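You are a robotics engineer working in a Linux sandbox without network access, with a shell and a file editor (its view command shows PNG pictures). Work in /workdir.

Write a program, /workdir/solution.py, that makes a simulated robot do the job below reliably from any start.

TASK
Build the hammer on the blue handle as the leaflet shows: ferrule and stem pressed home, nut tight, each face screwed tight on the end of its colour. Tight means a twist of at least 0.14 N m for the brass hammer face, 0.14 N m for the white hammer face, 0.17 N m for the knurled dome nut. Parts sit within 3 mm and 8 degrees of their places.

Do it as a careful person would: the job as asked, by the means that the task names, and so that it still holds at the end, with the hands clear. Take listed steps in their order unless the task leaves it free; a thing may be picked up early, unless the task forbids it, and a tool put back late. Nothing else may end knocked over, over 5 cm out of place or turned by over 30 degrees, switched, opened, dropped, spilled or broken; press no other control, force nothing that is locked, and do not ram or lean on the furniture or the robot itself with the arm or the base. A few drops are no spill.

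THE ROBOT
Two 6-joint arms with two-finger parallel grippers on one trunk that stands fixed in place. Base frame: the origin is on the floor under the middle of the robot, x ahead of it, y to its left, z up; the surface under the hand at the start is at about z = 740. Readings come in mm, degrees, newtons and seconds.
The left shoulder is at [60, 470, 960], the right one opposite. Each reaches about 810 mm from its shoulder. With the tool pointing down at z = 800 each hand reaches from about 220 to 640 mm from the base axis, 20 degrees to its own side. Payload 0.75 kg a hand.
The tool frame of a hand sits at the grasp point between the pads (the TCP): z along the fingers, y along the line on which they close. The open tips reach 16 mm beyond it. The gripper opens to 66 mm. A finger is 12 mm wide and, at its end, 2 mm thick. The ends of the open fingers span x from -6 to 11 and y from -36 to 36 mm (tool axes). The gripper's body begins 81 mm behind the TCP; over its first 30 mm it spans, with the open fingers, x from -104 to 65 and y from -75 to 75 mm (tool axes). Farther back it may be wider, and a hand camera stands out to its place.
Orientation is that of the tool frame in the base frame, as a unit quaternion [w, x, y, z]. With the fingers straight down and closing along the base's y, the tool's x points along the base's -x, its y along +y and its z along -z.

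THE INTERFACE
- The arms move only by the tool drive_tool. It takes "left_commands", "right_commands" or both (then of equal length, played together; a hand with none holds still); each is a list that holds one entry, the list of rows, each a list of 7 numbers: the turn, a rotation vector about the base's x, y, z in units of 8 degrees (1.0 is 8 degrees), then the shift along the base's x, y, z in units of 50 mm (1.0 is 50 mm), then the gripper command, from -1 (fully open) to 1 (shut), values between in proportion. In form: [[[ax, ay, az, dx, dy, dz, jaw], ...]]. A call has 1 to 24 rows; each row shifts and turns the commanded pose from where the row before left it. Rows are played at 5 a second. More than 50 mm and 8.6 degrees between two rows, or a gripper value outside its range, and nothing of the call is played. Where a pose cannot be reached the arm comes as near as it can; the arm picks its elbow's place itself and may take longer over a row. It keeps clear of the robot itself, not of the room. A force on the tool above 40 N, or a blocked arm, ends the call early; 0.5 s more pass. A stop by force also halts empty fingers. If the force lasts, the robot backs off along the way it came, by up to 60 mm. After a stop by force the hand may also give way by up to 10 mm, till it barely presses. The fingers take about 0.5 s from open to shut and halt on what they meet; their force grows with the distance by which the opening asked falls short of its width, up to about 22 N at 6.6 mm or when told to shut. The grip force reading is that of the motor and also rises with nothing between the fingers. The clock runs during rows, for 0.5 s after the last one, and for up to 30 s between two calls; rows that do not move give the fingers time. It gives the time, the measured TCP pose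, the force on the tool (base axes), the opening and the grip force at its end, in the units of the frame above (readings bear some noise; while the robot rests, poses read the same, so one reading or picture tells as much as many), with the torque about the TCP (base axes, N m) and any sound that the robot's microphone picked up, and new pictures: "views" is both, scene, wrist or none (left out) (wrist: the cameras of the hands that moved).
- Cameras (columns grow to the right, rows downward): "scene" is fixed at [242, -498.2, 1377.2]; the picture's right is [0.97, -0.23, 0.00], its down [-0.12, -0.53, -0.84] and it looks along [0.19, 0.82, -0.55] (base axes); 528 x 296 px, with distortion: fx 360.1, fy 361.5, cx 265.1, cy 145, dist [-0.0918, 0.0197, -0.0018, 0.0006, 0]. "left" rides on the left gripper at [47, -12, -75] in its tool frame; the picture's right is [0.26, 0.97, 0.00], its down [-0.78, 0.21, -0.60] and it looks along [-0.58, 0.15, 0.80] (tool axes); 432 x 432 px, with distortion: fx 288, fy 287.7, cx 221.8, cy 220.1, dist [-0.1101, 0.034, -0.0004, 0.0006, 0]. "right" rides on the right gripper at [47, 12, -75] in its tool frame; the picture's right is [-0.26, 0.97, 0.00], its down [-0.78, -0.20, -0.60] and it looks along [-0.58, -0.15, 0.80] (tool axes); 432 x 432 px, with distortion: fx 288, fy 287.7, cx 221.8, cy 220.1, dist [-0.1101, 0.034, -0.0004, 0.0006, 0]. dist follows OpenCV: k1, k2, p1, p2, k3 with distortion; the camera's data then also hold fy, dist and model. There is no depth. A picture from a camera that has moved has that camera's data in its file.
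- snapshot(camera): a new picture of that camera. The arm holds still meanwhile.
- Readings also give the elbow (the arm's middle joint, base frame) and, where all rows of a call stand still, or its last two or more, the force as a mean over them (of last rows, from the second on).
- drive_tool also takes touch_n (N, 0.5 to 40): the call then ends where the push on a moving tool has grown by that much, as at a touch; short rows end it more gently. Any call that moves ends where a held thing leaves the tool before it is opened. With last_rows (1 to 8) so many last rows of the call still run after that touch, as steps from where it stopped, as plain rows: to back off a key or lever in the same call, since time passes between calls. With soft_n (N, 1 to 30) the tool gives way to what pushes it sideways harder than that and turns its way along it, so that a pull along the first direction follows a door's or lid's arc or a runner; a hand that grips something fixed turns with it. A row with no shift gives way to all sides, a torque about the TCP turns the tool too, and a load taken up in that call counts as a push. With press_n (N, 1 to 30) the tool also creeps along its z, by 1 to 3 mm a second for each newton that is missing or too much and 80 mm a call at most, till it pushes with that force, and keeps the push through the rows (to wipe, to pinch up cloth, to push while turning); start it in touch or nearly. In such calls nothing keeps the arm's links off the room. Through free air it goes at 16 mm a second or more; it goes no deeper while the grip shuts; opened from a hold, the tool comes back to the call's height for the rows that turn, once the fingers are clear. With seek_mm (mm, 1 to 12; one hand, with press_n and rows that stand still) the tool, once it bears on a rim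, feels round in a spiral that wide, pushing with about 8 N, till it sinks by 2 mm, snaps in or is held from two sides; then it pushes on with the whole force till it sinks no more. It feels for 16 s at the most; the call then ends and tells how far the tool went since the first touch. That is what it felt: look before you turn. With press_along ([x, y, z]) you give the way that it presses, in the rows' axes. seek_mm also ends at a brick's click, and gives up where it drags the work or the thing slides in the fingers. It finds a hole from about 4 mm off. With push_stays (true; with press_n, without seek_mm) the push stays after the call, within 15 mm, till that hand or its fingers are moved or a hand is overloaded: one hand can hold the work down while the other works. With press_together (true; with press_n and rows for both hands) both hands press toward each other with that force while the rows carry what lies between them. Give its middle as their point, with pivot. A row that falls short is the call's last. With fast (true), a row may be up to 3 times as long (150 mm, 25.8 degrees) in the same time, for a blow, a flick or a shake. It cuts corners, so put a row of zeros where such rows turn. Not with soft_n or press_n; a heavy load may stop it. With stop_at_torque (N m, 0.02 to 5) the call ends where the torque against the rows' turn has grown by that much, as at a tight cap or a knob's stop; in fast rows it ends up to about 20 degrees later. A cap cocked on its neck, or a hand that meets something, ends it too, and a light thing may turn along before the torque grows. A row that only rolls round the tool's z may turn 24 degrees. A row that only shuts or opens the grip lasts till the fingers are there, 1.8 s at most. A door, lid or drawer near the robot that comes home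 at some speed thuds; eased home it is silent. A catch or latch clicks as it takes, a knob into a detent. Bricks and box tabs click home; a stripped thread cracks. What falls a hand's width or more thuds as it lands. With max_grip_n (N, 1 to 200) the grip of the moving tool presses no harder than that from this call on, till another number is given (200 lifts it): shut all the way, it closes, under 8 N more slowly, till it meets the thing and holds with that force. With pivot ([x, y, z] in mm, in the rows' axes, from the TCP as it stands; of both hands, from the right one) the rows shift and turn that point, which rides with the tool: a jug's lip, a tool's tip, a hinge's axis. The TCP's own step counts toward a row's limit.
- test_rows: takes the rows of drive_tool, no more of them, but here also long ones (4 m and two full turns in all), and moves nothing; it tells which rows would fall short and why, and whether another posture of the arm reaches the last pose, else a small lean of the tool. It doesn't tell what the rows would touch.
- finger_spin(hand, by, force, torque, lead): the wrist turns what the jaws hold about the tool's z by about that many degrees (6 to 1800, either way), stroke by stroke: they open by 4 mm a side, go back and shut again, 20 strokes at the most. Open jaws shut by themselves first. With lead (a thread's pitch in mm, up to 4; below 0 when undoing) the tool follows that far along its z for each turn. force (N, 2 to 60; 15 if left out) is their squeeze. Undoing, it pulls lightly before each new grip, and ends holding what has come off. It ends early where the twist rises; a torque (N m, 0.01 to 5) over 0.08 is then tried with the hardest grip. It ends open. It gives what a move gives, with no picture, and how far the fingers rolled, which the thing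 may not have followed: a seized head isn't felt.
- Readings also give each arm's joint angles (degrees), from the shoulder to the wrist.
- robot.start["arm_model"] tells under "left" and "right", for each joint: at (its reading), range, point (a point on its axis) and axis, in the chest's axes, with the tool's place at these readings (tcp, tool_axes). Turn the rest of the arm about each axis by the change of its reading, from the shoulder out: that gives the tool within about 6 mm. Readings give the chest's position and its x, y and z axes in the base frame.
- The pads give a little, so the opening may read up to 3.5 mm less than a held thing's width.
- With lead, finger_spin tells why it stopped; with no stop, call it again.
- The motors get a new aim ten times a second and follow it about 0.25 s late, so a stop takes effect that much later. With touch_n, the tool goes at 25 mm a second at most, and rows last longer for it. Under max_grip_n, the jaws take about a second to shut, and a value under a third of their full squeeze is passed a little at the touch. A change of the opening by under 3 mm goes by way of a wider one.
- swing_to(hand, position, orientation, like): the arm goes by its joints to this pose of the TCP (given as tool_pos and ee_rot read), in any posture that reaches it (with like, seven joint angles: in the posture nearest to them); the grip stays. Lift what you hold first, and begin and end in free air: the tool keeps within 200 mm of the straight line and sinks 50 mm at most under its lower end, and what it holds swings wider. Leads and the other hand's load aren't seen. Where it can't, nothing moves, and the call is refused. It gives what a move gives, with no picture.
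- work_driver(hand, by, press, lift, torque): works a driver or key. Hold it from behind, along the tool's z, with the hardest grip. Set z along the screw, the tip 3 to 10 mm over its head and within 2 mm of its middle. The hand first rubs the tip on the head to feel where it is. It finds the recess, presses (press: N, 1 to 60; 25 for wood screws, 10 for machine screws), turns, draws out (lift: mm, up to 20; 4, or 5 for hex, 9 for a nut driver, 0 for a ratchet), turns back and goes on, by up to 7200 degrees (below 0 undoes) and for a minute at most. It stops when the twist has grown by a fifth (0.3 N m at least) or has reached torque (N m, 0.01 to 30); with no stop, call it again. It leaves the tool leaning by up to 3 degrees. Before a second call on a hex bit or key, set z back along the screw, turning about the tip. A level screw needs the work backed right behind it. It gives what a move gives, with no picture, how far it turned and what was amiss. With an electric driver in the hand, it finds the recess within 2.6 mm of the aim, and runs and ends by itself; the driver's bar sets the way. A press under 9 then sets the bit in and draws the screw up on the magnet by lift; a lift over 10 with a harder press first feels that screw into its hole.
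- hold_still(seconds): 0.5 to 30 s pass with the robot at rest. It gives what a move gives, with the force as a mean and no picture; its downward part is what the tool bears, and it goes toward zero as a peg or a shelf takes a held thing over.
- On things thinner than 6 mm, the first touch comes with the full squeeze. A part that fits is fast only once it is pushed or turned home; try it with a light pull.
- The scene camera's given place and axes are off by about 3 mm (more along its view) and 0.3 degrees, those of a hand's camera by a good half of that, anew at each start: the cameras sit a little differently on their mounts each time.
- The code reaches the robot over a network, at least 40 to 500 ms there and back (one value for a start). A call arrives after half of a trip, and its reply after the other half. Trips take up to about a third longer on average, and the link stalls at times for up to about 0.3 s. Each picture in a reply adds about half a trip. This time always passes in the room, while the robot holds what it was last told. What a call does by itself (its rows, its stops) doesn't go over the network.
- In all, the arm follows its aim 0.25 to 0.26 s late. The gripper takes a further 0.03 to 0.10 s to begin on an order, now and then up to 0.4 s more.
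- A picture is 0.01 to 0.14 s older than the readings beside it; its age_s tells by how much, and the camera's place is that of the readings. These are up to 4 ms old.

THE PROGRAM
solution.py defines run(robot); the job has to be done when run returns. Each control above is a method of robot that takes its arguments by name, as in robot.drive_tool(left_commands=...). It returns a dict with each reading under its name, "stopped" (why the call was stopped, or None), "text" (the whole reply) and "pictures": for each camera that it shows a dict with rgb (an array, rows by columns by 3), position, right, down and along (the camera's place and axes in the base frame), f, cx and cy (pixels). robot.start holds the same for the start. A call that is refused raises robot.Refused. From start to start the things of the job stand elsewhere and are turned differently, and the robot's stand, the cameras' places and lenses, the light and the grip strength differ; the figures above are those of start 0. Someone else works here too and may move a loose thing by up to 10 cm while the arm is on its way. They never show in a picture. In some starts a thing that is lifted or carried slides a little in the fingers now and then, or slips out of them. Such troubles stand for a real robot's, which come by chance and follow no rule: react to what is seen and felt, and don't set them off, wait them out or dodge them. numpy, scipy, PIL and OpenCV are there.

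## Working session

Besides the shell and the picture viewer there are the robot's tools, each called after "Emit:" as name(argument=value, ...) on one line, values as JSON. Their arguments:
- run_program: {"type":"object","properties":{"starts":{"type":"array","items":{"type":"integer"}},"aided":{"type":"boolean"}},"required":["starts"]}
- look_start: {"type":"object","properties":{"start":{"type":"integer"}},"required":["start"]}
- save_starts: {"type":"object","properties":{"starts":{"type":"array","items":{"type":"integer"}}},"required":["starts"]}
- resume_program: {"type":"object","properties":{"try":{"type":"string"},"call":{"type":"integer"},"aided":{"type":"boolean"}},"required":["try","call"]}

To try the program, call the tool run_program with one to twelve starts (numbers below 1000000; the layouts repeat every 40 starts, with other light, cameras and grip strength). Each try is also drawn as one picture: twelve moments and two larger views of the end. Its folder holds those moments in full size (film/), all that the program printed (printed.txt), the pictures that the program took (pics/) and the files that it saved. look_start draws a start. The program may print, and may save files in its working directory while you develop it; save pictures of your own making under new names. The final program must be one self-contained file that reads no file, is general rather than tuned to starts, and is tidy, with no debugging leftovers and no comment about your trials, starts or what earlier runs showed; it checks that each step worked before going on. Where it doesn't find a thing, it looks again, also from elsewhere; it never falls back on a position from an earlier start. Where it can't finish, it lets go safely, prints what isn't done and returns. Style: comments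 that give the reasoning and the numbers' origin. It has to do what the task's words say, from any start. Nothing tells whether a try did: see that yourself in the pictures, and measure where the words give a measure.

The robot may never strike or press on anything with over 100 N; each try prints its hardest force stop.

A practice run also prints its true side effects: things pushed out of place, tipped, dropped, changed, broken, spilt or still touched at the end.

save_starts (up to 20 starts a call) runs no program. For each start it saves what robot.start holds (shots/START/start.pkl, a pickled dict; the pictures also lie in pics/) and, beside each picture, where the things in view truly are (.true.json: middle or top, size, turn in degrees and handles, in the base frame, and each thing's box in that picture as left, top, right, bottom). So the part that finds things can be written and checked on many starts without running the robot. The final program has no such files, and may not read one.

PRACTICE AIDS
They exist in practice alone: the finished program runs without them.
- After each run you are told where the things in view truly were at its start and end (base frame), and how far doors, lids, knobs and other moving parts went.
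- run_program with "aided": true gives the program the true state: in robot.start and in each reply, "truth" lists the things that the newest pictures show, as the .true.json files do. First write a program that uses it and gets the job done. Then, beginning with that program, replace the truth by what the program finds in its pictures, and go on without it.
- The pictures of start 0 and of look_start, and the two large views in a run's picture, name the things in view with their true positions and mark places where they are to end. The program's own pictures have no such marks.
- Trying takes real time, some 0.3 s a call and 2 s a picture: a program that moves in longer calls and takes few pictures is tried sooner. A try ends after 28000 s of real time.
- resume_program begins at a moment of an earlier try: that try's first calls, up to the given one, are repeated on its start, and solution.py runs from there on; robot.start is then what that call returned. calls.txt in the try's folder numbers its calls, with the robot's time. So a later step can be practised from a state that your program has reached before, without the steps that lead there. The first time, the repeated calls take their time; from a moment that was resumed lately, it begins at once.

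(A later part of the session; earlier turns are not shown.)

```bash
cd /workdir && wc -l src/*.py dev/*.py
```

```text
   147 src/a_geometry.py
   258 src/b_shapes.py
   228 src/c_vision.py
    84 src/d_linkage.py
   309 src/e_arm.py
    69 src/f_parts.py
    49 src/g_cell.py
   191 src/i_handling.py
    59 src/j_mounting.py
    35 dev/ba.py
    24 dev/e1.py
    42 dev/e2.py
    13 dev/e3.py
     4 dev/ed.py
    40 dev/em.py
    29 dev/fake.py
    30 dev/fing.py
    79 dev/harness.py
    80 dev/kin.py
    35 dev/ld.py
  1410 dev/lib.py
    12 dev/plantest.py
   108 dev/scene.py
    19 dev/t.py
    30 dev/t2.py
    24 dev/tight.py
    45 dev/vis.py
    53 dev/x1.py
    10 dev/x10.py
    18 dev/x2.py
    16 dev/x3.py
    14 dev/x4.py
    16 dev/x5.py
    14 dev/x6.py
     6 dev/x7.py
    27 dev/x8.py
    28 dev/x9.py
    47 dev/xc.py
    47 dev/xs.py
  3749 total
```

```bash
cd /workdir && cat src/a_geometry.py src/b_shapes.py
```

```text
"""Builds the leaflet's hammer on the blue handle.

Lengths are in mm, angles in degrees, poses are 4x4 matrices. All work is planned in the bench
frame: origin where the handle's axis meets the top of the parts board, x toward the leaflet, z up.
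"""
import itertools
import re
from collections import deque, namedtuple
from copy import copy
from functools import cached_property, lru_cache

import cv2
import numpy as np
from numpy.linalg import inv, norm
from scipy.sparse.csgraph import dijkstra
from scipy.spatial import ConvexHull
from scipy.spatial.transform import Rotation


class Trouble(Exception):
    """A step did not work; the message says what was seen or felt."""


# ------------------------------------------------------------------------------------ geometry

X, Y, Z = np.eye(3)


def unit(vector):
    return vector / (norm(vector, axis=-1, keepdims=True) + 1e-12)


def angle(a, b):
    return np.degrees(np.arccos(np.clip(np.sum(unit(a) * unit(b), axis=-1), -1, 1)))


def grid(*axes):
    return np.array(list(itertools.product(*axes)), float)


def pose(rotation, position):
    rotation, position = np.asarray(rotation, float), np.asarray(position, float)
    out = np.zeros(np.broadcast_shapes(rotation.shape[:-2], position.shape[:-1]) + (4, 4))
    out[..., :3, :3], out[..., :3, 3], out[..., 3, 3] = rotation, position, 1
    return out


def shift(vector):
    return pose(np.eye(3), vector)


def turn(axis, degrees=1.0):
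    """The turn about an axis through the origin; an array of angles gives an array of poses."""
    vector = np.radians(np.asarray(degrees, float)[..., None] * axis)
    matrix = Rotation.from_rotvec(vector.reshape(-1, 3)).as_matrix()
    return pose(matrix.reshape(vector.shape[:-1] + (3, 3)), np.zeros(3))


def twist(six):
    """The pose made of a shift (first three numbers) and a rotation vector (last three)."""
    six = np.asarray(six, float)
    return shift(six[..., :3]) @ turn(six[..., 3:])


def untwist(poses):
    vector = Rotation.from_matrix(poses[..., :3, :3].reshape(-1, 3, 3)).as_rotvec(degrees=True)
    return np.concatenate([poses[..., :3, 3], vector.reshape(poses.shape[:-2] + (3,))], axis=-1)


def frame(origin, z, x_hint=None):
    """A pose with the given z axis, whose x axis is as near to the hint as can be."""
    z = unit(np.asarray(z, float))
    if x_hint is None:
        x_hint = X if abs(z[0]) < 0.9 else Y
    y = unit(np.cross(z, x_hint))
    return pose(np.stack(np.broadcast_arrays(np.cross(y, z), y, z), axis=-1), origin)


def apply(poses, points):
    """Moves a point or a list of points by a pose, or by each of an array of poses."""
    points = np.asarray(points, float)
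    moved = np.atleast_2d(points) @ np.swapaxes(poses[..., :3, :3], -1, -2) + poses[..., None, :3, 3]
    return moved[..., 0, :] if points.ndim == 1 else moved


def between(start, end, fractions):
    """Poses on the straight way from one pose to another."""
    return start @ twist(np.asarray(fractions)[..., None] * untwist(inv(start) @ end))


class Solid:
    """A convex body, kept as the planes of its faces."""

    def __init__(self, corners):
        self.corners = np.asarray(corners, float)
        self.planes = np.unique(ConvexHull(self.corners).equations.round(5), axis=0)

    @classmethod
    def box(cls, xs, ys, zs):
        return cls(grid(xs, ys, zs))

    @classmethod
    def cylinder(cls, radius, zs, x=0.0, y=0.0):
        around = np.radians(np.arange(0, 360, 30))
        return cls([(x + radius * np.cos(a), y + radius * np.sin(a), z) for a in around for z in zs])

    def moved(self, by):
        other = object.__new__(Solid)
        other.corners, other.planes = apply(by, self.corners), self.planes @ inv(by)
        return other

    def distance(self, points):
        """Negative inside; outside it never overrates the gap."""
        heights = self.planes[:, :3] @ points.reshape(-1, 3).T + self.planes[:, 3:]
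        return heights.max(axis=0).reshape(points.shape[:-1])

    def hides(self, eye, points, grow=0.0):
        """Which of the sight lines from the eye to the points pass through the body."""
        start = self.planes[:, :3] @ eye + self.planes[:, 3] - grow
        slope = (points - eye) @ self.planes[:, :3].T
        crossing = -start / np.where(abs(slope) < 1e-9, 1e-9, slope)
        enters = np.where(slope <= -1e-9, crossing, 0).max(axis=-1)
        leaves = np.where(slope > -1e-9, crossing, 1).min(axis=-1)
        return np.maximum(enters, 0) < np.minimum(leaves, 1)

    def skin(self, spacing):
        """Points about that far apart all over the surface, the corners among them."""
        points = [self.corners]
        for a, b, c in self.corners[ConvexHull(self.corners).simplices]:
            n = int(2 * max(norm(b - a), norm(c - a), norm(c - b)) / spacing) + 1
            i, j = np.triu_indices(n + 1)
            points.append(a + np.outer(i, b - a) / n + np.outer(n - j, c - a) / n)
        points = np.concatenate(points)
        first = np.unique(np.floor(points / spacing), axis=0, return_index=True)[1]
        return points[np.union1d(first, np.arange(len(self.corners)))]


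def gaps(points, solids, limit):
    """The distance from each point to the nearest of the solids, up to the limit."""
    columns = np.ascontiguousarray(points.reshape(-1, 3).T)
    out = np.full(columns.shape[1], float(limit))
    for solid in solids:
        low, high = solid.corners.min(axis=0) - limit, solid.corners.max(axis=0) + limit
        near = np.flatnonzero(np.all((columns > low[:, None]) & (columns < high[:, None]), axis=0))
        if len(near):
            out[near] = np.minimum(out[near], solid.distance(columns[:, near].T))
    return out.reshape(points.shape[:-1])
# -------------------------------------------------------------------------------------- shapes
# Sizes not given by the task were measured by fitting these shapes to calibrated hand pictures.
# A shape's outline(eye) gives the edge points seen from there, their directions (the shape lies
# to the left of them in the picture) and, for each, the colour channel that rises outward.

ANY, BRIGHTER, BLUER, GREENER, REDDER = range(5)

TABLE_Z, MAT_Z = -14.0, -12.0
BOARD = (-135, 115), (-230, 230), (-10.5, 0)
MAT = (-155, 300), (-250.2, 250.2), (TABLE_Z, MAT_Z)
LIP = (107, 115), (-230, 230), (0, 21.6)
BLOCK = (-40.15, 40.15), (-50.15, 50.15), (0, 36.3)
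HOLDER = (25, 65), (135, 195), (0, 30)
REST = (20, 64), (-145, -125), (0, 8)
HANDLE_TOP = 153.5


def line(a, b, count, trim=0.0):
    a, b = np.array(a, float), np.array(b, float)
    along = trim + (1 - 2 * trim) * (np.arange(count) + 0.5) / count
    return a + np.outer(along, b - a), np.tile(unit(b - a), (count, 1))


def circle(radius, z, count):
    around = 2 * np.pi * np.arange(count) / count
    cos, sin = np.cos(around), np.sin(around)
    return np.c_[radius * cos, radius * sin, np.full(count, z)], np.c_[-sin, cos, 0 * cos]


def box_outline(box, eye, counts):
    """The edges of a box between a face that looks at the eye and one that does not."""
    pieces = [(np.zeros((0, 3)), np.zeros((0, 3)))]
    for k, high_i, high_j in itertools.product(range(3), (0, 1), (0, 1)):
        i, j = (k + 1) % 3, (k + 2) % 3
        sees_i = (eye[i] > box[i][high_i]) == high_i
        sees_j = (eye[j] > box[j][high_j]) == high_j
        if counts[k] and sees_i != sees_j:
            ends = np.zeros((2, 3))
            ends[:, i], ends[:, j], ends[:, k] = box[i][high_i], box[j][high_j], box[k]
            pieces.append(line(*(ends if (high_i == high_j) == sees_i else ends[::-1]), counts[k]))
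    return joined(pieces)


def joined(pieces):
    return tuple(np.concatenate(column) for column in zip(*pieces))


def chosen(points, directions, keep, channel):
    return points[keep], directions[keep], np.full(len(points), channel)[keep]


class Turned:
    """A shape of revolution about z, given by (radius, height) from bottom to top, outside and in the bore.

    A third number marks a corner that is sharp enough to show as a line even when both its sides are seen.
    """

    def __init__(self, outside, bore=(), channel=ANY):
        self.outside, self.bore = (np.array([p[:2] for p in side], float).reshape(-1, 2) for side in (outside, bore))
        self.channel = channel
        self.radius, self.length = self.outside.max(axis=0)
        ring = [*outside, *(bore[::-1] or [(0, self.length), (0, outside[0][1])])]
        self.corners, self.sharp = np.array([p[:2] for p in ring], float), np.array([len(p) > 2 for p in ring])
        self.sides = np.roll(self.corners, -1, axis=0) - self.corners
        self.normals = unit(self.sides)[:, ::-1] * (1, -1)
        # Points round each corner, and stations along each side, about 1.5 mm apart.
        counts = np.rint(4 * self.corners[:, 0]).astype(int)
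        self.of_corner = np.repeat(np.arange(len(ring)), counts)
        self.around = np.concatenate([2 * np.pi * np.arange(n) / max(n, 1) for n in counts])
        counts = np.rint(norm(self.sides, axis=1) / 1.5).astype(int)
        self.of_side = np.repeat(np.arange(len(ring)), counts)
        along = np.concatenate([(np.arange(n) + 0.5) / max(n, 1) for n in counts])
        self.stations = self.corners[self.of_side] + along[:, None] * self.sides[self.of_side]

    def radius_at(self, heights):
        return np.interp(heights, self.outside[:, 1], self.outside[:, 0], left=0, right=0)

    def contains(self, points):
        radii, heights = np.hypot(points[..., 0], points[..., 1]), points[..., 2]
        hollow = np.interp(heights, self.bore[:, 1], self.bore[:, 0], left=0, right=0) if len(self.bore) else 0
        return (radii >= hollow + 0.02) & (radii < self.radius_at(heights) - 0.02)

    def hides(self, eye, points):
        """Tests each sight line just off its point, and all along where it passes the shape."""
        middle, rays = self.outside[[0, -1], 1].mean(), unit(eye - points)
        size = np.hypot(self.radius, self.length - middle)
        passing = np.sum((middle * Z - points) * rays, axis=1) + np.arange(-size, size, 2.5)[:, None]
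        steps = np.r_[np.outer([0.4, 1, 2], np.ones(len(points))), passing.clip(3.5)]
        return self.contains(points + steps[..., None] * rays).any(axis=0)

    def outline(self, eye):
        def swept(flat, around):
            return np.c_[flat[:, 0] * np.cos(around), flat[:, 0] * np.sin(around), flat[:, 1]]

        points = swept(self.corners[self.of_corner], self.around)
        before, after = (swept(self.normals[self.of_corner - k], self.around) for k in (1, 0))
        facing = np.array([np.sum(normal * unit(eye - points), axis=1) for normal in (before, after)])
        rim = facing.prod(axis=0) < 0
        keep = rim | (self.sharp[self.of_corner] & (facing.min(axis=0) > 0.15))
        tangents = np.c_[-np.sin(self.around), np.cos(self.around), 0 * self.around]
        outer = rim & (self.of_corner < len(self.outside))
        pieces = [(points[keep], tangents[keep], (before + after)[keep], outer[keep])]
        # Along a side, the sight line grazes where it is square to the normal.
        normals = self.normals[self.of_side]
        cosine = ((self.stations[:, 0] - normals[:, 1] * (eye[2] - self.stations[:, 1]) / (normals[:, 0] + 1e-9))
                  / (norm(eye[:2]) + 1e-9))
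        keep = (abs(cosine) < 0.97) & (normals[:, 0] > 0)
        for side in (1, -1):
            around = np.arctan2(eye[1], eye[0]) + side * np.arccos(cosine[keep])
            pieces.append((swept(self.stations[keep], around), swept(unit(self.sides)[self.of_side][keep], around),
                           swept(normals[keep], around), np.ones(len(around), bool)))
        points, directions, outward, outer = joined(pieces)
        directions *= np.where(np.sum(np.cross(points - eye, directions) * outward, axis=1) > 0, 1, -1)[:, None]
        return chosen(points, directions, ~self.hides(eye, points), np.where(outer, self.channel, ANY))


class Drilled:
    """A box that stands on z = 0, with a hole along z."""

    def __init__(self, box, radius):
        self.box, self.radius, self.solid = box, radius, Solid.box(*box)

    def outline(self, eye):
        mouth = circle(self.radius, self.box[2][1] * (eye[2] > 0), 24)
        return chosen(*joined([box_outline(self.box, eye, (16, 14, 14)), mouth]), slice(None), ANY)

    def hides(self, eye, points):
        return self.solid.hides(eye, points, -0.1)


class Group:
    """Shapes that belong together, each with its pose."""

    def __init__(self, members, radius=None, length=None):
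        self.members, self.radius, self.length = members, radius, length

    def outline(self, eye):
        pieces = []
        for shape, at in self.members:
            points, directions, channels = shape.outline(apply(inv(at), eye))
            pieces.append((apply(at, points), directions @ at[:3, :3].T, channels))
        points, directions, channels = joined(pieces)
        return chosen(points, directions, ~self.hides(eye, points), channels)

    def hides(self, eye, points):
        return np.any([shape.hides(apply(inv(at), eye), apply(inv(at), points)) for shape, at in self.members], axis=0)


# A part's z axis points away from what it is put on, and z = 0 is the end that goes on first.
NECK = Turned([(14, 120.5), (13.5, 140.2), (12.7, 141.5), (10.4, 141.51), (10.4, 152.7), (9.7, HANDLE_TOP)],
              [(7.2, 120.5), (7.3, 152.7, 1), (8, HANDLE_TOP)], REDDER)
FERRULE = Turned([(13.6, 0), (13.9, 0.3), (13.95, 10.8), (13.1, 11.6)],
                 [(11.5, 0), (10.9, 0.7), (10.95, 10.7, 1), (11.7, 11.6)], BLUER)
STEM = Turned([(6.3, 0), (7, 0.7), (7, 29.9), (13.5, 29.91), (13.5, 33.1, 1), (4.87, 33.11), (4.87, 90), (3.9, 90.5),
               (3.9, 103), (3, 104, 1)])
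SLEEVE = Turned([(11.6, 0, 1), (11.6, 2.7), (8.5, 10), (8.5, 28), (10.6, 32), (10.6, 34, 1)],
                [(6, 0), (5.35, 0.8, 1), (5.35, 33.2, 1), (6, 34)])
NUT = Turned([(11.85, 0, 1), (11.85, 12, 1), (9.2, 15.3), (5, 17.5), (0, 18)],
             [(4.2, 0), (3.4, 0.8, 1), (3.4, 13), (0, 13.01)])
# The head has its white end toward +y, and a thinner stud there than on its brass end.
BARREL = [(12.7, -11), (12.7, -3.8, 1), (12.7, 0, 1)]
WHITE_END, BRASS_END = (frame((0, 24 * side, 13), side * Y) for side in (1, -1))
HEAD = Group([(Drilled(((-13.9, 13.9), (-12.95, 12.95), (0.1, 25.9)), 5.2), np.eye(4)),
              (Turned(BARREL + [(2.9, 0.01), (2.9, 5.5), (2.3, 6), (2.3, 7.5)]), WHITE_END),
              (Turned(BARREL + [(3.9, 0.01), (3.9, 5), (3.2, 5.5), (3.2, 7.8)]), BRASS_END)], 14, 26)
FACE_BORE = [(4.15, 0), (3.3, 0.9, 1), (3.3, 9), (0, 9.01)]
BRASS_FACE = Turned([(13.55, 0), (13.9, 0.55, 1), (14, 15.3), (12.45, 17.3, 1)], FACE_BORE, BLUER)
WHITE_FACE = Turned([(13.55, 0), (13.95, 0.55, 1), (14, 15.3), (13.1, 16.7), (11.5, 17.3)], FACE_BORE)


class Bench:
    """What stands fast: mat, parts board, steel block and handle. The cameras locate by it."""
    board, lip, block = Solid.box(*BOARD), Solid.box(*LIP), Solid.box(*BLOCK)
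    handle = Solid.cylinder(15, (36, 141))
    neck = Solid.cylinder(11, (141, HANDLE_TOP))
    table, mat = Solid.box((-190, 500), (-900, 900), (-60, TABLE_Z)), Solid.box(*MAT)
    holder, rest = Solid.box(*HOLDER), Solid.box(*REST)
    wall = Solid.box((-900, 900), (570, 700), (-60, 900))
    bottles, cloths = Solid.box((-130, 400), (-900, -350), (-60, 80)), Solid.box((-130, 400), (320, 900), (-60, 55))
    floors = [table, mat, board, rest]
    fixtures = [lip, block, holder, wall, bottles, cloths]

    @classmethod
    def outline(cls, eye):
        def clear(points, *solids):
            return ~np.any([s.hides(eye, points, 3) for s in solids + (cls.handle, cls.neck)], axis=0)

        pieces = []
        p, d = box_outline(BOARD, eye, (24, 40, 0))
        pieces.append(chosen(p, d, clear(p, cls.block) & (p[:, 0] < 100), BLUER))
        p, d = box_outline(LIP, eye, (0, 40, 0))
        pieces.append(chosen(p, d, clear(p, cls.block) & (p[:, 2] > 5) & (p[:, 0] > 110), BLUER))
        p, d = box_outline(MAT, eye, (20, 20, 0))
        pieces.append(chosen(p, d, clear(p, cls.block, cls.board) & (p[:, 0] < 120), GREENER))
        p, d = box_outline(BLOCK, eye, (12, 14, 5))
        pieces.append(chosen(p, d, clear(p), BRIGHTER))
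        return joined(pieces)

    @staticmethod
    def height(points):
        """The level of what is under these points."""
        level = np.full(points.shape[:-1], TABLE_Z)
        for box in (MAT, BOARD, REST, LIP, HOLDER, BLOCK):
            over = np.all([(box[k][0] < points[..., k]) & (points[..., k] < box[k][1]) for k in (0, 1)], axis=0)
            level = np.where(over, box[2][1], level)
        return level


class Leaflet:
    """An A3 sheet on a stand, from the middle of its lower edge; it leans back by 30 degrees."""
    solid = Solid.box((-3, 150), (-215, 215), (-12, 300))

    @staticmethod
    def stood(x, yaw=0.0):
        return shift((x, 0, -5)) @ turn(Z, yaw) @ turn(Y, 30)

    @staticmethod
    def outline(eye):
        corners = [(0, -210, 250), (0, -210, 0), (0, 210, 0), (0, 210, 250)]
        return chosen(*joined([line(a, b, 30) for a, b in zip(corners, corners[1:])]), slice(None), ANY)


class Hand:
    """The gripper at one opening, in the tool frame. A finger's y counts from its pad."""
    TIP = 16.1
    PAD_X = 3.5  # the middle of the fingertip
    BLADE = [(8.6, -0.3, TIP), (-1.2, -0.3, TIP), (8.6, 2.4, TIP), (-1.2, 2.4, TIP), (19.5, 5, -38),
             (19.5, 26, -38), (-21, 26, -38), *grid((-30, 19.5), (7.6, 26), (-62,))]
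    KNUCKLE = [(x, y, z) for x, z in ((19, -38), (25, -44), (27, -50), (25, -57), (19, -61)) for y in (5.5, 26)]
    SLIDER = grid((-28, 20), (7.3, 30), (-60, -85))
    RAIL = Solid.box((-30, 30), (-75, 75), (-115, -81))
    CAMERA = Solid.box((30, 66), (-26, 26), (-100, -68))
    BRACKET = Solid.box((-108, -40), (-36, 36), (-165, -92))
    MOTOR = Solid.box((-45, 32), (-36, 36), (-225, -115))

    def __init__(self, opening):
        self.opening = opening
        self.fingers = [Solid((np.array(piece) + Y * opening / 2) * (1, side, 1))
                        for piece in (self.BLADE, self.KNUCKLE, self.SLIDER) for side in (1, -1)]
        self.solids = self.fingers + [self.RAIL, self.CAMERA, self.BRACKET, self.MOTOR]

    @staticmethod
    @lru_cache(maxsize=None)
    def at(opening):
        return Hand(opening)

    @cached_property
    def skin(self):
        """Points all over the hand, and the berth that each needs: more where its place is less sure."""
        points = np.concatenate([solid.skin(9 if k < 2 else 26) for k, solid in enumerate(self.solids)])
        return points, np.interp(-points[:, 2], (0, 100), (0, 2))

    def outline(self, eye):
        p, d = joined([line((19.4, 26.05, -38), (8.55, 2.44, self.TIP), 24, 0.06),
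                       line((8.55, -0.27, self.TIP), (-1.15, -0.27, self.TIP), 8, 0.16),
                       line((-1.15, -0.27, self.TIP), (-27.8, 7.3, -56), 24, 0.02)])
        p, mirror = p + Y * self.opening / 2, np.array([1, -1, 1])
        return chosen(np.r_[p, p * mirror], np.r_[d, -d * mirror], slice(None), BRIGHTER)
```

```bash
cd /workdir && cat src/c_vision.py
```

```text
# -------------------------------------------------------------------------------------- vision

class View:
    """One picture, the pose of its camera, and the solids that may stand in the way."""

    def __init__(self, picture):
        self.rgb = np.asarray(picture["rgb"])
        self.focal = np.array([picture["f"], picture.get("fy", picture["f"])])
        self.centre = np.array([picture["cx"], picture["cy"]])
        self.distortion = np.array(picture.get("dist", np.zeros(5)), float)
        self.pose = frame(picture["position"], picture["along"], picture["right"])
        self.size = np.array(self.rgb.shape[1::-1])
        self.screens, self.fingers = [], []  # the fingers are kept in the camera's own frame

    @property
    def eye(self):
        return self.pose[:3, 3]

    def pixels(self, local):
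        """Pixels of points in the camera's frame; far outside the picture for those behind it."""
        x, y = np.moveaxis(local[..., :2] / np.maximum(local[..., 2:], 1e-3), -1, 0).clip(-3, 3)
        k1, k2, p1, p2, k3 = self.distortion
        r2 = np.minimum(x * x + y * y, 1.6)
        gain = 1 + r2 * (k1 + r2 * (k2 + r2 * k3))
        return self.centre + self.focal * np.stack([x * gain + 2 * p1 * x * y + p2 * (r2 + 2 * x * x),
                                                    y * gain + 2 * p2 * x * y + p1 * (r2 + 2 * y * y)], axis=-1)

    def project(self, points):
        return self.pixels((points - self.eye) @ self.pose[:3, :3])

    def rays(self, pixels):
        matrix = np.r_[np.c_[np.diag(self.focal), self.centre], [Z]]
        flat = cv2.undistortPoints(pixels.reshape(-1, 1, 2).astype(float), matrix, self.distortion)[:, 0]
        return unit(np.c_[flat, np.ones(len(flat))] @ self.pose[:3, :3].T).reshape(pixels.shape[:-1] + (3,))

    def sees(self, points, screens=()):
        pixels = self.project(points)
        seen = np.all((pixels > 4) & (pixels < self.size - 5), axis=-1)
        for solid in (*[finger.moved(self.pose) for finger in self.fingers], *self.screens, *screens):
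            seen[seen] = ~solid.hides(self.eye, points[seen], 0.8)
        return seen

    def normals(self, points, directions):
        along = unit(self.project(points + 0.1 * directions) - self.project(points))
        return np.stack([-along[..., 1], along[..., 0]], axis=-1)

    @cached_property
    def light(self):
        """The picture with its gamma undone: only there does blur leave an edge in its place."""
        return ((self.rgb / 255.0) ** 2.2).astype(np.float32)

    @cached_property
    def channels(self):
        """Log brightness and log colour ratios, whose steps do not depend on light or colour cast."""
        red, green, blue = np.moveaxis(np.log(cv2.GaussianBlur(self.rgb.astype(np.float32), (0, 0), 0.7) + 12), 2, 0)
        return {BRIGHTER: (red + green) / 2, BLUER: 2 * (blue - red),
                GREENER: 3 * green - 1.5 * (red + blue), REDDER: red - blue}

    @cached_property
    def contours(self):
        """Each pixel's edge as a vector up to 1 long, at twice the angle of its normal, so that signs drop out."""
        root = cv2.GaussianBlur(np.sqrt(self.light), (0, 0), 0.8)
        across, down = cv2.Sobel(root, -1, 1, 0) / 8, cv2.Sobel(root, -1, 0, 1) / 8
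        doubled = np.dstack([(across ** 2 - down ** 2).sum(axis=2), 2 * (across * down).sum(axis=2)])
        size = norm(doubled, axis=2)
        # Set against grain and against its strongest neighbour, so a strong edge is no wider than a weak one.
        return doubled / (cv2.dilate(size, np.ones((3, 3))) + 0.015 ** 2)[..., None]

    def edges(self, pixels, normals, channels, reach):
        """How far along each normal the best edge within reach lies, and its strength (0 to 1)."""
        offset, strength = np.zeros(len(pixels)), np.zeros(len(pixels))
        for channel in np.unique(channels):
            these = channels == channel
            at, normal, span, rough, sure = pixels[these], normals[these], reach, 0.0, 1.0
            if channel != ANY:
                step = profile_steps(self.channels[channel], at, normal, reach)[0][..., 0]
                rough, sure = best_peak(step, step / 0.1, reach)
                at, span = at + normal * rough[:, None], 2
            step, level = profile_steps(self.light, at, normal, span)
            step = norm(step, axis=2)
            # Grain grows with the root of the light; 0.08 is some five times what it gives.
            fine, clear = best_peak(step, step / (np.sqrt(level.mean(axis=2)) + 0.05) / 0.08, span)
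            offset[these], strength[these] = rough + fine, np.sqrt(sure * clear) if channel != ANY else clear
        return offset, strength


def sample(image, pixels):
    """The picture's values at a two-dimensional array of pixels."""
    pixels = pixels.astype(np.float32)
    values = cv2.remap(image, pixels[..., 0], pixels[..., 1], cv2.INTER_LINEAR, borderMode=cv2.BORDER_REPLICATE)
    return np.atleast_3d(values)


def profile_steps(image, pixels, normals, reach):
    """The change per pixel and the level along each normal, at half pixels, over 3 pixels' width."""
    line_pixels = pixels[:, None] + np.arange(-reach - 1, reach + 1.1, 0.5)[:, None] * normals[:, None]
    aside = np.stack([-normals[:, 1], normals[:, 0]], axis=1)[:, None]
    profile = sum(sample(image, line_pixels + k * aside) for k in (-1, 0, 1)) / 3
    return profile[:, 2:] - profile[:, :-2], profile[:, 1:-1]


def best_peak(step, strength, reach):
    places = np.arange(-reach, reach + 0.1, 0.5)
    before, here, after = step[:, :-2], step[:, 1:-1], step[:, 2:]
    strength = np.where((here >= before) & (here > after), strength[:, 1:-1].clip(0, 2), 0)
    pick = np.arange(len(step)), (strength * np.exp(-(places / reach) ** 2)).argmax(axis=1)
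    bend = np.minimum(before[pick] - 2 * here[pick] + after[pick], -1e-9)
    return places[pick[1]] + (0.25 * (before[pick] - after[pick]) / bend).clip(-1, 1), strength[pick].clip(0, 1)


class Fit:
    """Moves a shape till its outline lies on the edges in the views.

    The move is a twist about the pivot, whose covariance is known beforehand. After the fit,
    pose is the shape's, move the twist, information what the pictures alone say about it,
    count the number of outline points in sight, and support the share of them on an edge.
    """
    NOISE = 0.5  # px; twice the scatter of single edge points, as neighbours share their errors

    def __init__(self, shape, start, views, covariance, reaches, pivot=None, screens=(), first=None):
        pivot = start if pivot is None else pivot
        prior = inv(covariance)
        self.pose = start if first is None else first
        self.move = untwist(inv(pivot) @ self.pose @ inv(start) @ pivot)
        for reach in reaches:
            moved_pivot = pivot @ shift(self.move[:3])
            slopes, offsets, strengths = joined([self.measure(shape, v, moved_pivot, reach, screens) for v in views])
            step, scale = np.zeros(6), max(reach / 4, 0.5)
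            for _ in range(4):
                miss = offsets - slopes @ step
                weights = strengths / (1 + (miss / scale) ** 2) / max(self.NOISE, scale) ** 2
                self.information = slopes.T @ (slopes * weights[:, None])
                step = np.linalg.solve(self.information + prior, slopes.T @ (weights * offsets) - prior @ self.move)
            self.move = np.r_[self.move[:3] + step[:3], untwist(turn(step[3:]) @ turn(self.move[3:]))[3:]]
            self.pose = pivot @ twist(self.move) @ inv(pivot) @ start
        self.count = len(offsets)
        self.support = np.sum(strengths * np.exp(-(offsets - slopes @ step) ** 2 / 2)) / max(self.count, 1)
        self.covariance = inv(self.information + prior)

    def measure(self, shape, view, pivot, reach, screens):
        """For each outline point in sight: its pixel shift per unit of twist, and the edge near it."""
        points, directions, channels = shape.outline(apply(inv(self.pose), view.eye))
        points, directions = apply(self.pose, points), directions @ self.pose[:3, :3].T
        seen = view.sees(points, screens)
        if not seen.any():
            return np.zeros((0, 6)), np.zeros(0), np.zeros(0)
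        points = points[seen]
        pixels, normals = view.project(points), view.normals(points, directions[seen])
        nudged = apply(pivot @ NUDGES @ inv(pivot), points)
        slopes = np.sum((view.project(nudged) - pixels) * normals, axis=2).T / NUDGE
        return (slopes, *view.edges(pixels, normals, channels[seen], reach))


NUDGE = 0.01
NUDGES = twist(NUDGE * np.eye(6))


def scan(shape, poses, offsets, views, blur=1.0):
    """For each pose, shifted by each offset: how well the shape's outline lies along contours (up to 1)."""
    scores, counts = np.zeros((len(poses), len(offsets))), np.full((len(poses), 1), 10.0)
    for view in views:
        contours = cv2.GaussianBlur(view.contours, (0, 0), blur)
        for k, start in enumerate(poses):
            points, directions, _ = shape.outline(apply(inv(start), view.eye))
            points, directions = apply(start, points), directions @ start[:3, :3].T
            seen = view.sees(points)
            if seen.any():
                u, v = view.normals(points[seen], directions[seen]).T
                found = sample(contours, view.project(points[seen] + offsets[:, None]))
                scores[k] += found[..., 0] @ (u * u - v * v) + found[..., 1] @ (2 * u * v)
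                counts[k] += seen.sum()
    return scores / counts


def peaks(scores, poses, offsets, count):
    """The best poses of a scan that differ from one another by 3 mm or 12 degrees."""
    found = []
    for flat in np.argsort(-scores, axis=None)[:400]:
        candidate = shift(offsets[flat % len(offsets)]) @ poses[flat // len(offsets)]
        if all(norm((candidate - other)[:3] * (10, 10, 10, 1)) > 3 for other in found):
            found.append(candidate)
            if len(found) == count:
                break
    return found


def search_near(shape, start, views, covariance):
    """A fit that first scans round the start, twice as far as the covariance suggests."""
    offsets = grid(*[np.linspace(-2, 2, 1 + 2 * int(2 * d)) * d * (d >= 0.5) for d in np.sqrt(np.diag(covariance)[:3])])
    offsets = offsets @ start[:3, :3].T
    starts = [start, *peaks(scan(shape, [start], offsets, views), [start], offsets, 3)]
    return max((Fit(shape, start, views, covariance, (4, 3, 2, 2), first=first) for first in starts),
               key=lambda fit: fit.support)


def spread(mm, degrees):
    """The covariance of a pose that may be that far off; each is one number or three."""
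    return np.diag(np.r_[np.broadcast_to(mm, 3), np.broadcast_to(degrees, 3)] ** 2.0)


def best_camera(view, cameras, blur):
    """Of many poses of the camera, the one from which the bench's outline best matches the picture."""
    slopes = np.zeros((len(view.channels) + 1, *(view.size[::-1] + 2), 2), np.float32)
    for channel, image in view.channels.items():
        slope = np.dstack([cv2.Sobel(image, -1, 1, 0), cv2.Sobel(image, -1, 0, 1)]) / 8
        size = norm(slope, axis=2, keepdims=True)
        slopes[channel, 1:-1, 1:-1] = cv2.GaussianBlur(slope * size / (size ** 2 + 0.01), (0, 0), blur)
    points, directions, channels = Bench.outline(cameras[:, :3, 3].mean(axis=0))
    scores = []
    for some in np.array_split(inv(cameras), len(cameras) // 1000 + 1):
        pixels = view.pixels(apply(some, points))
        along = unit(view.pixels(apply(some, points + directions)) - pixels)
        u, v = np.moveaxis(np.clip(np.rint(pixels).astype(int) + 1, 0, view.size + 1), -1, 0)
        slope = slopes[channels, v, u]
        scores.append(np.sum(slope[..., 1] * along[..., 0] - slope[..., 0] * along[..., 1], axis=1))
    return cameras[np.concatenate(scores).argmax()]


def find_bench(view, table_height):
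    """The bench's pose in the frame of the view's camera pose, with the fit that proves it."""
    middle, camera = np.array([450.0, 0.0, 0.0]), view.pose
    # First all that the arms can reach, then the neighbourhood of the best match.
    for span, step, blur in (((250, 350, 30), (12, 12, 5), 3), ((12, 12, 5), (3, 3, 1), 1.5)):
        places = middle + grid(*[np.arange(-a, a + 1, b) for a, b in zip(span, step)])
        benches = shift(places * (1, 1, 0) + Z * (table_height - TABLE_Z)) @ turn(Z, places[:, 2])
        bench = camera @ inv(best_camera(view, inv(benches) @ camera, blur))
        middle = untwist(bench)[[0, 1, 5]]
    return Fit(Bench, bench, [view], spread((10, 10, 3), (0.3, 0.3, 2)), (4, 3, 2))
```

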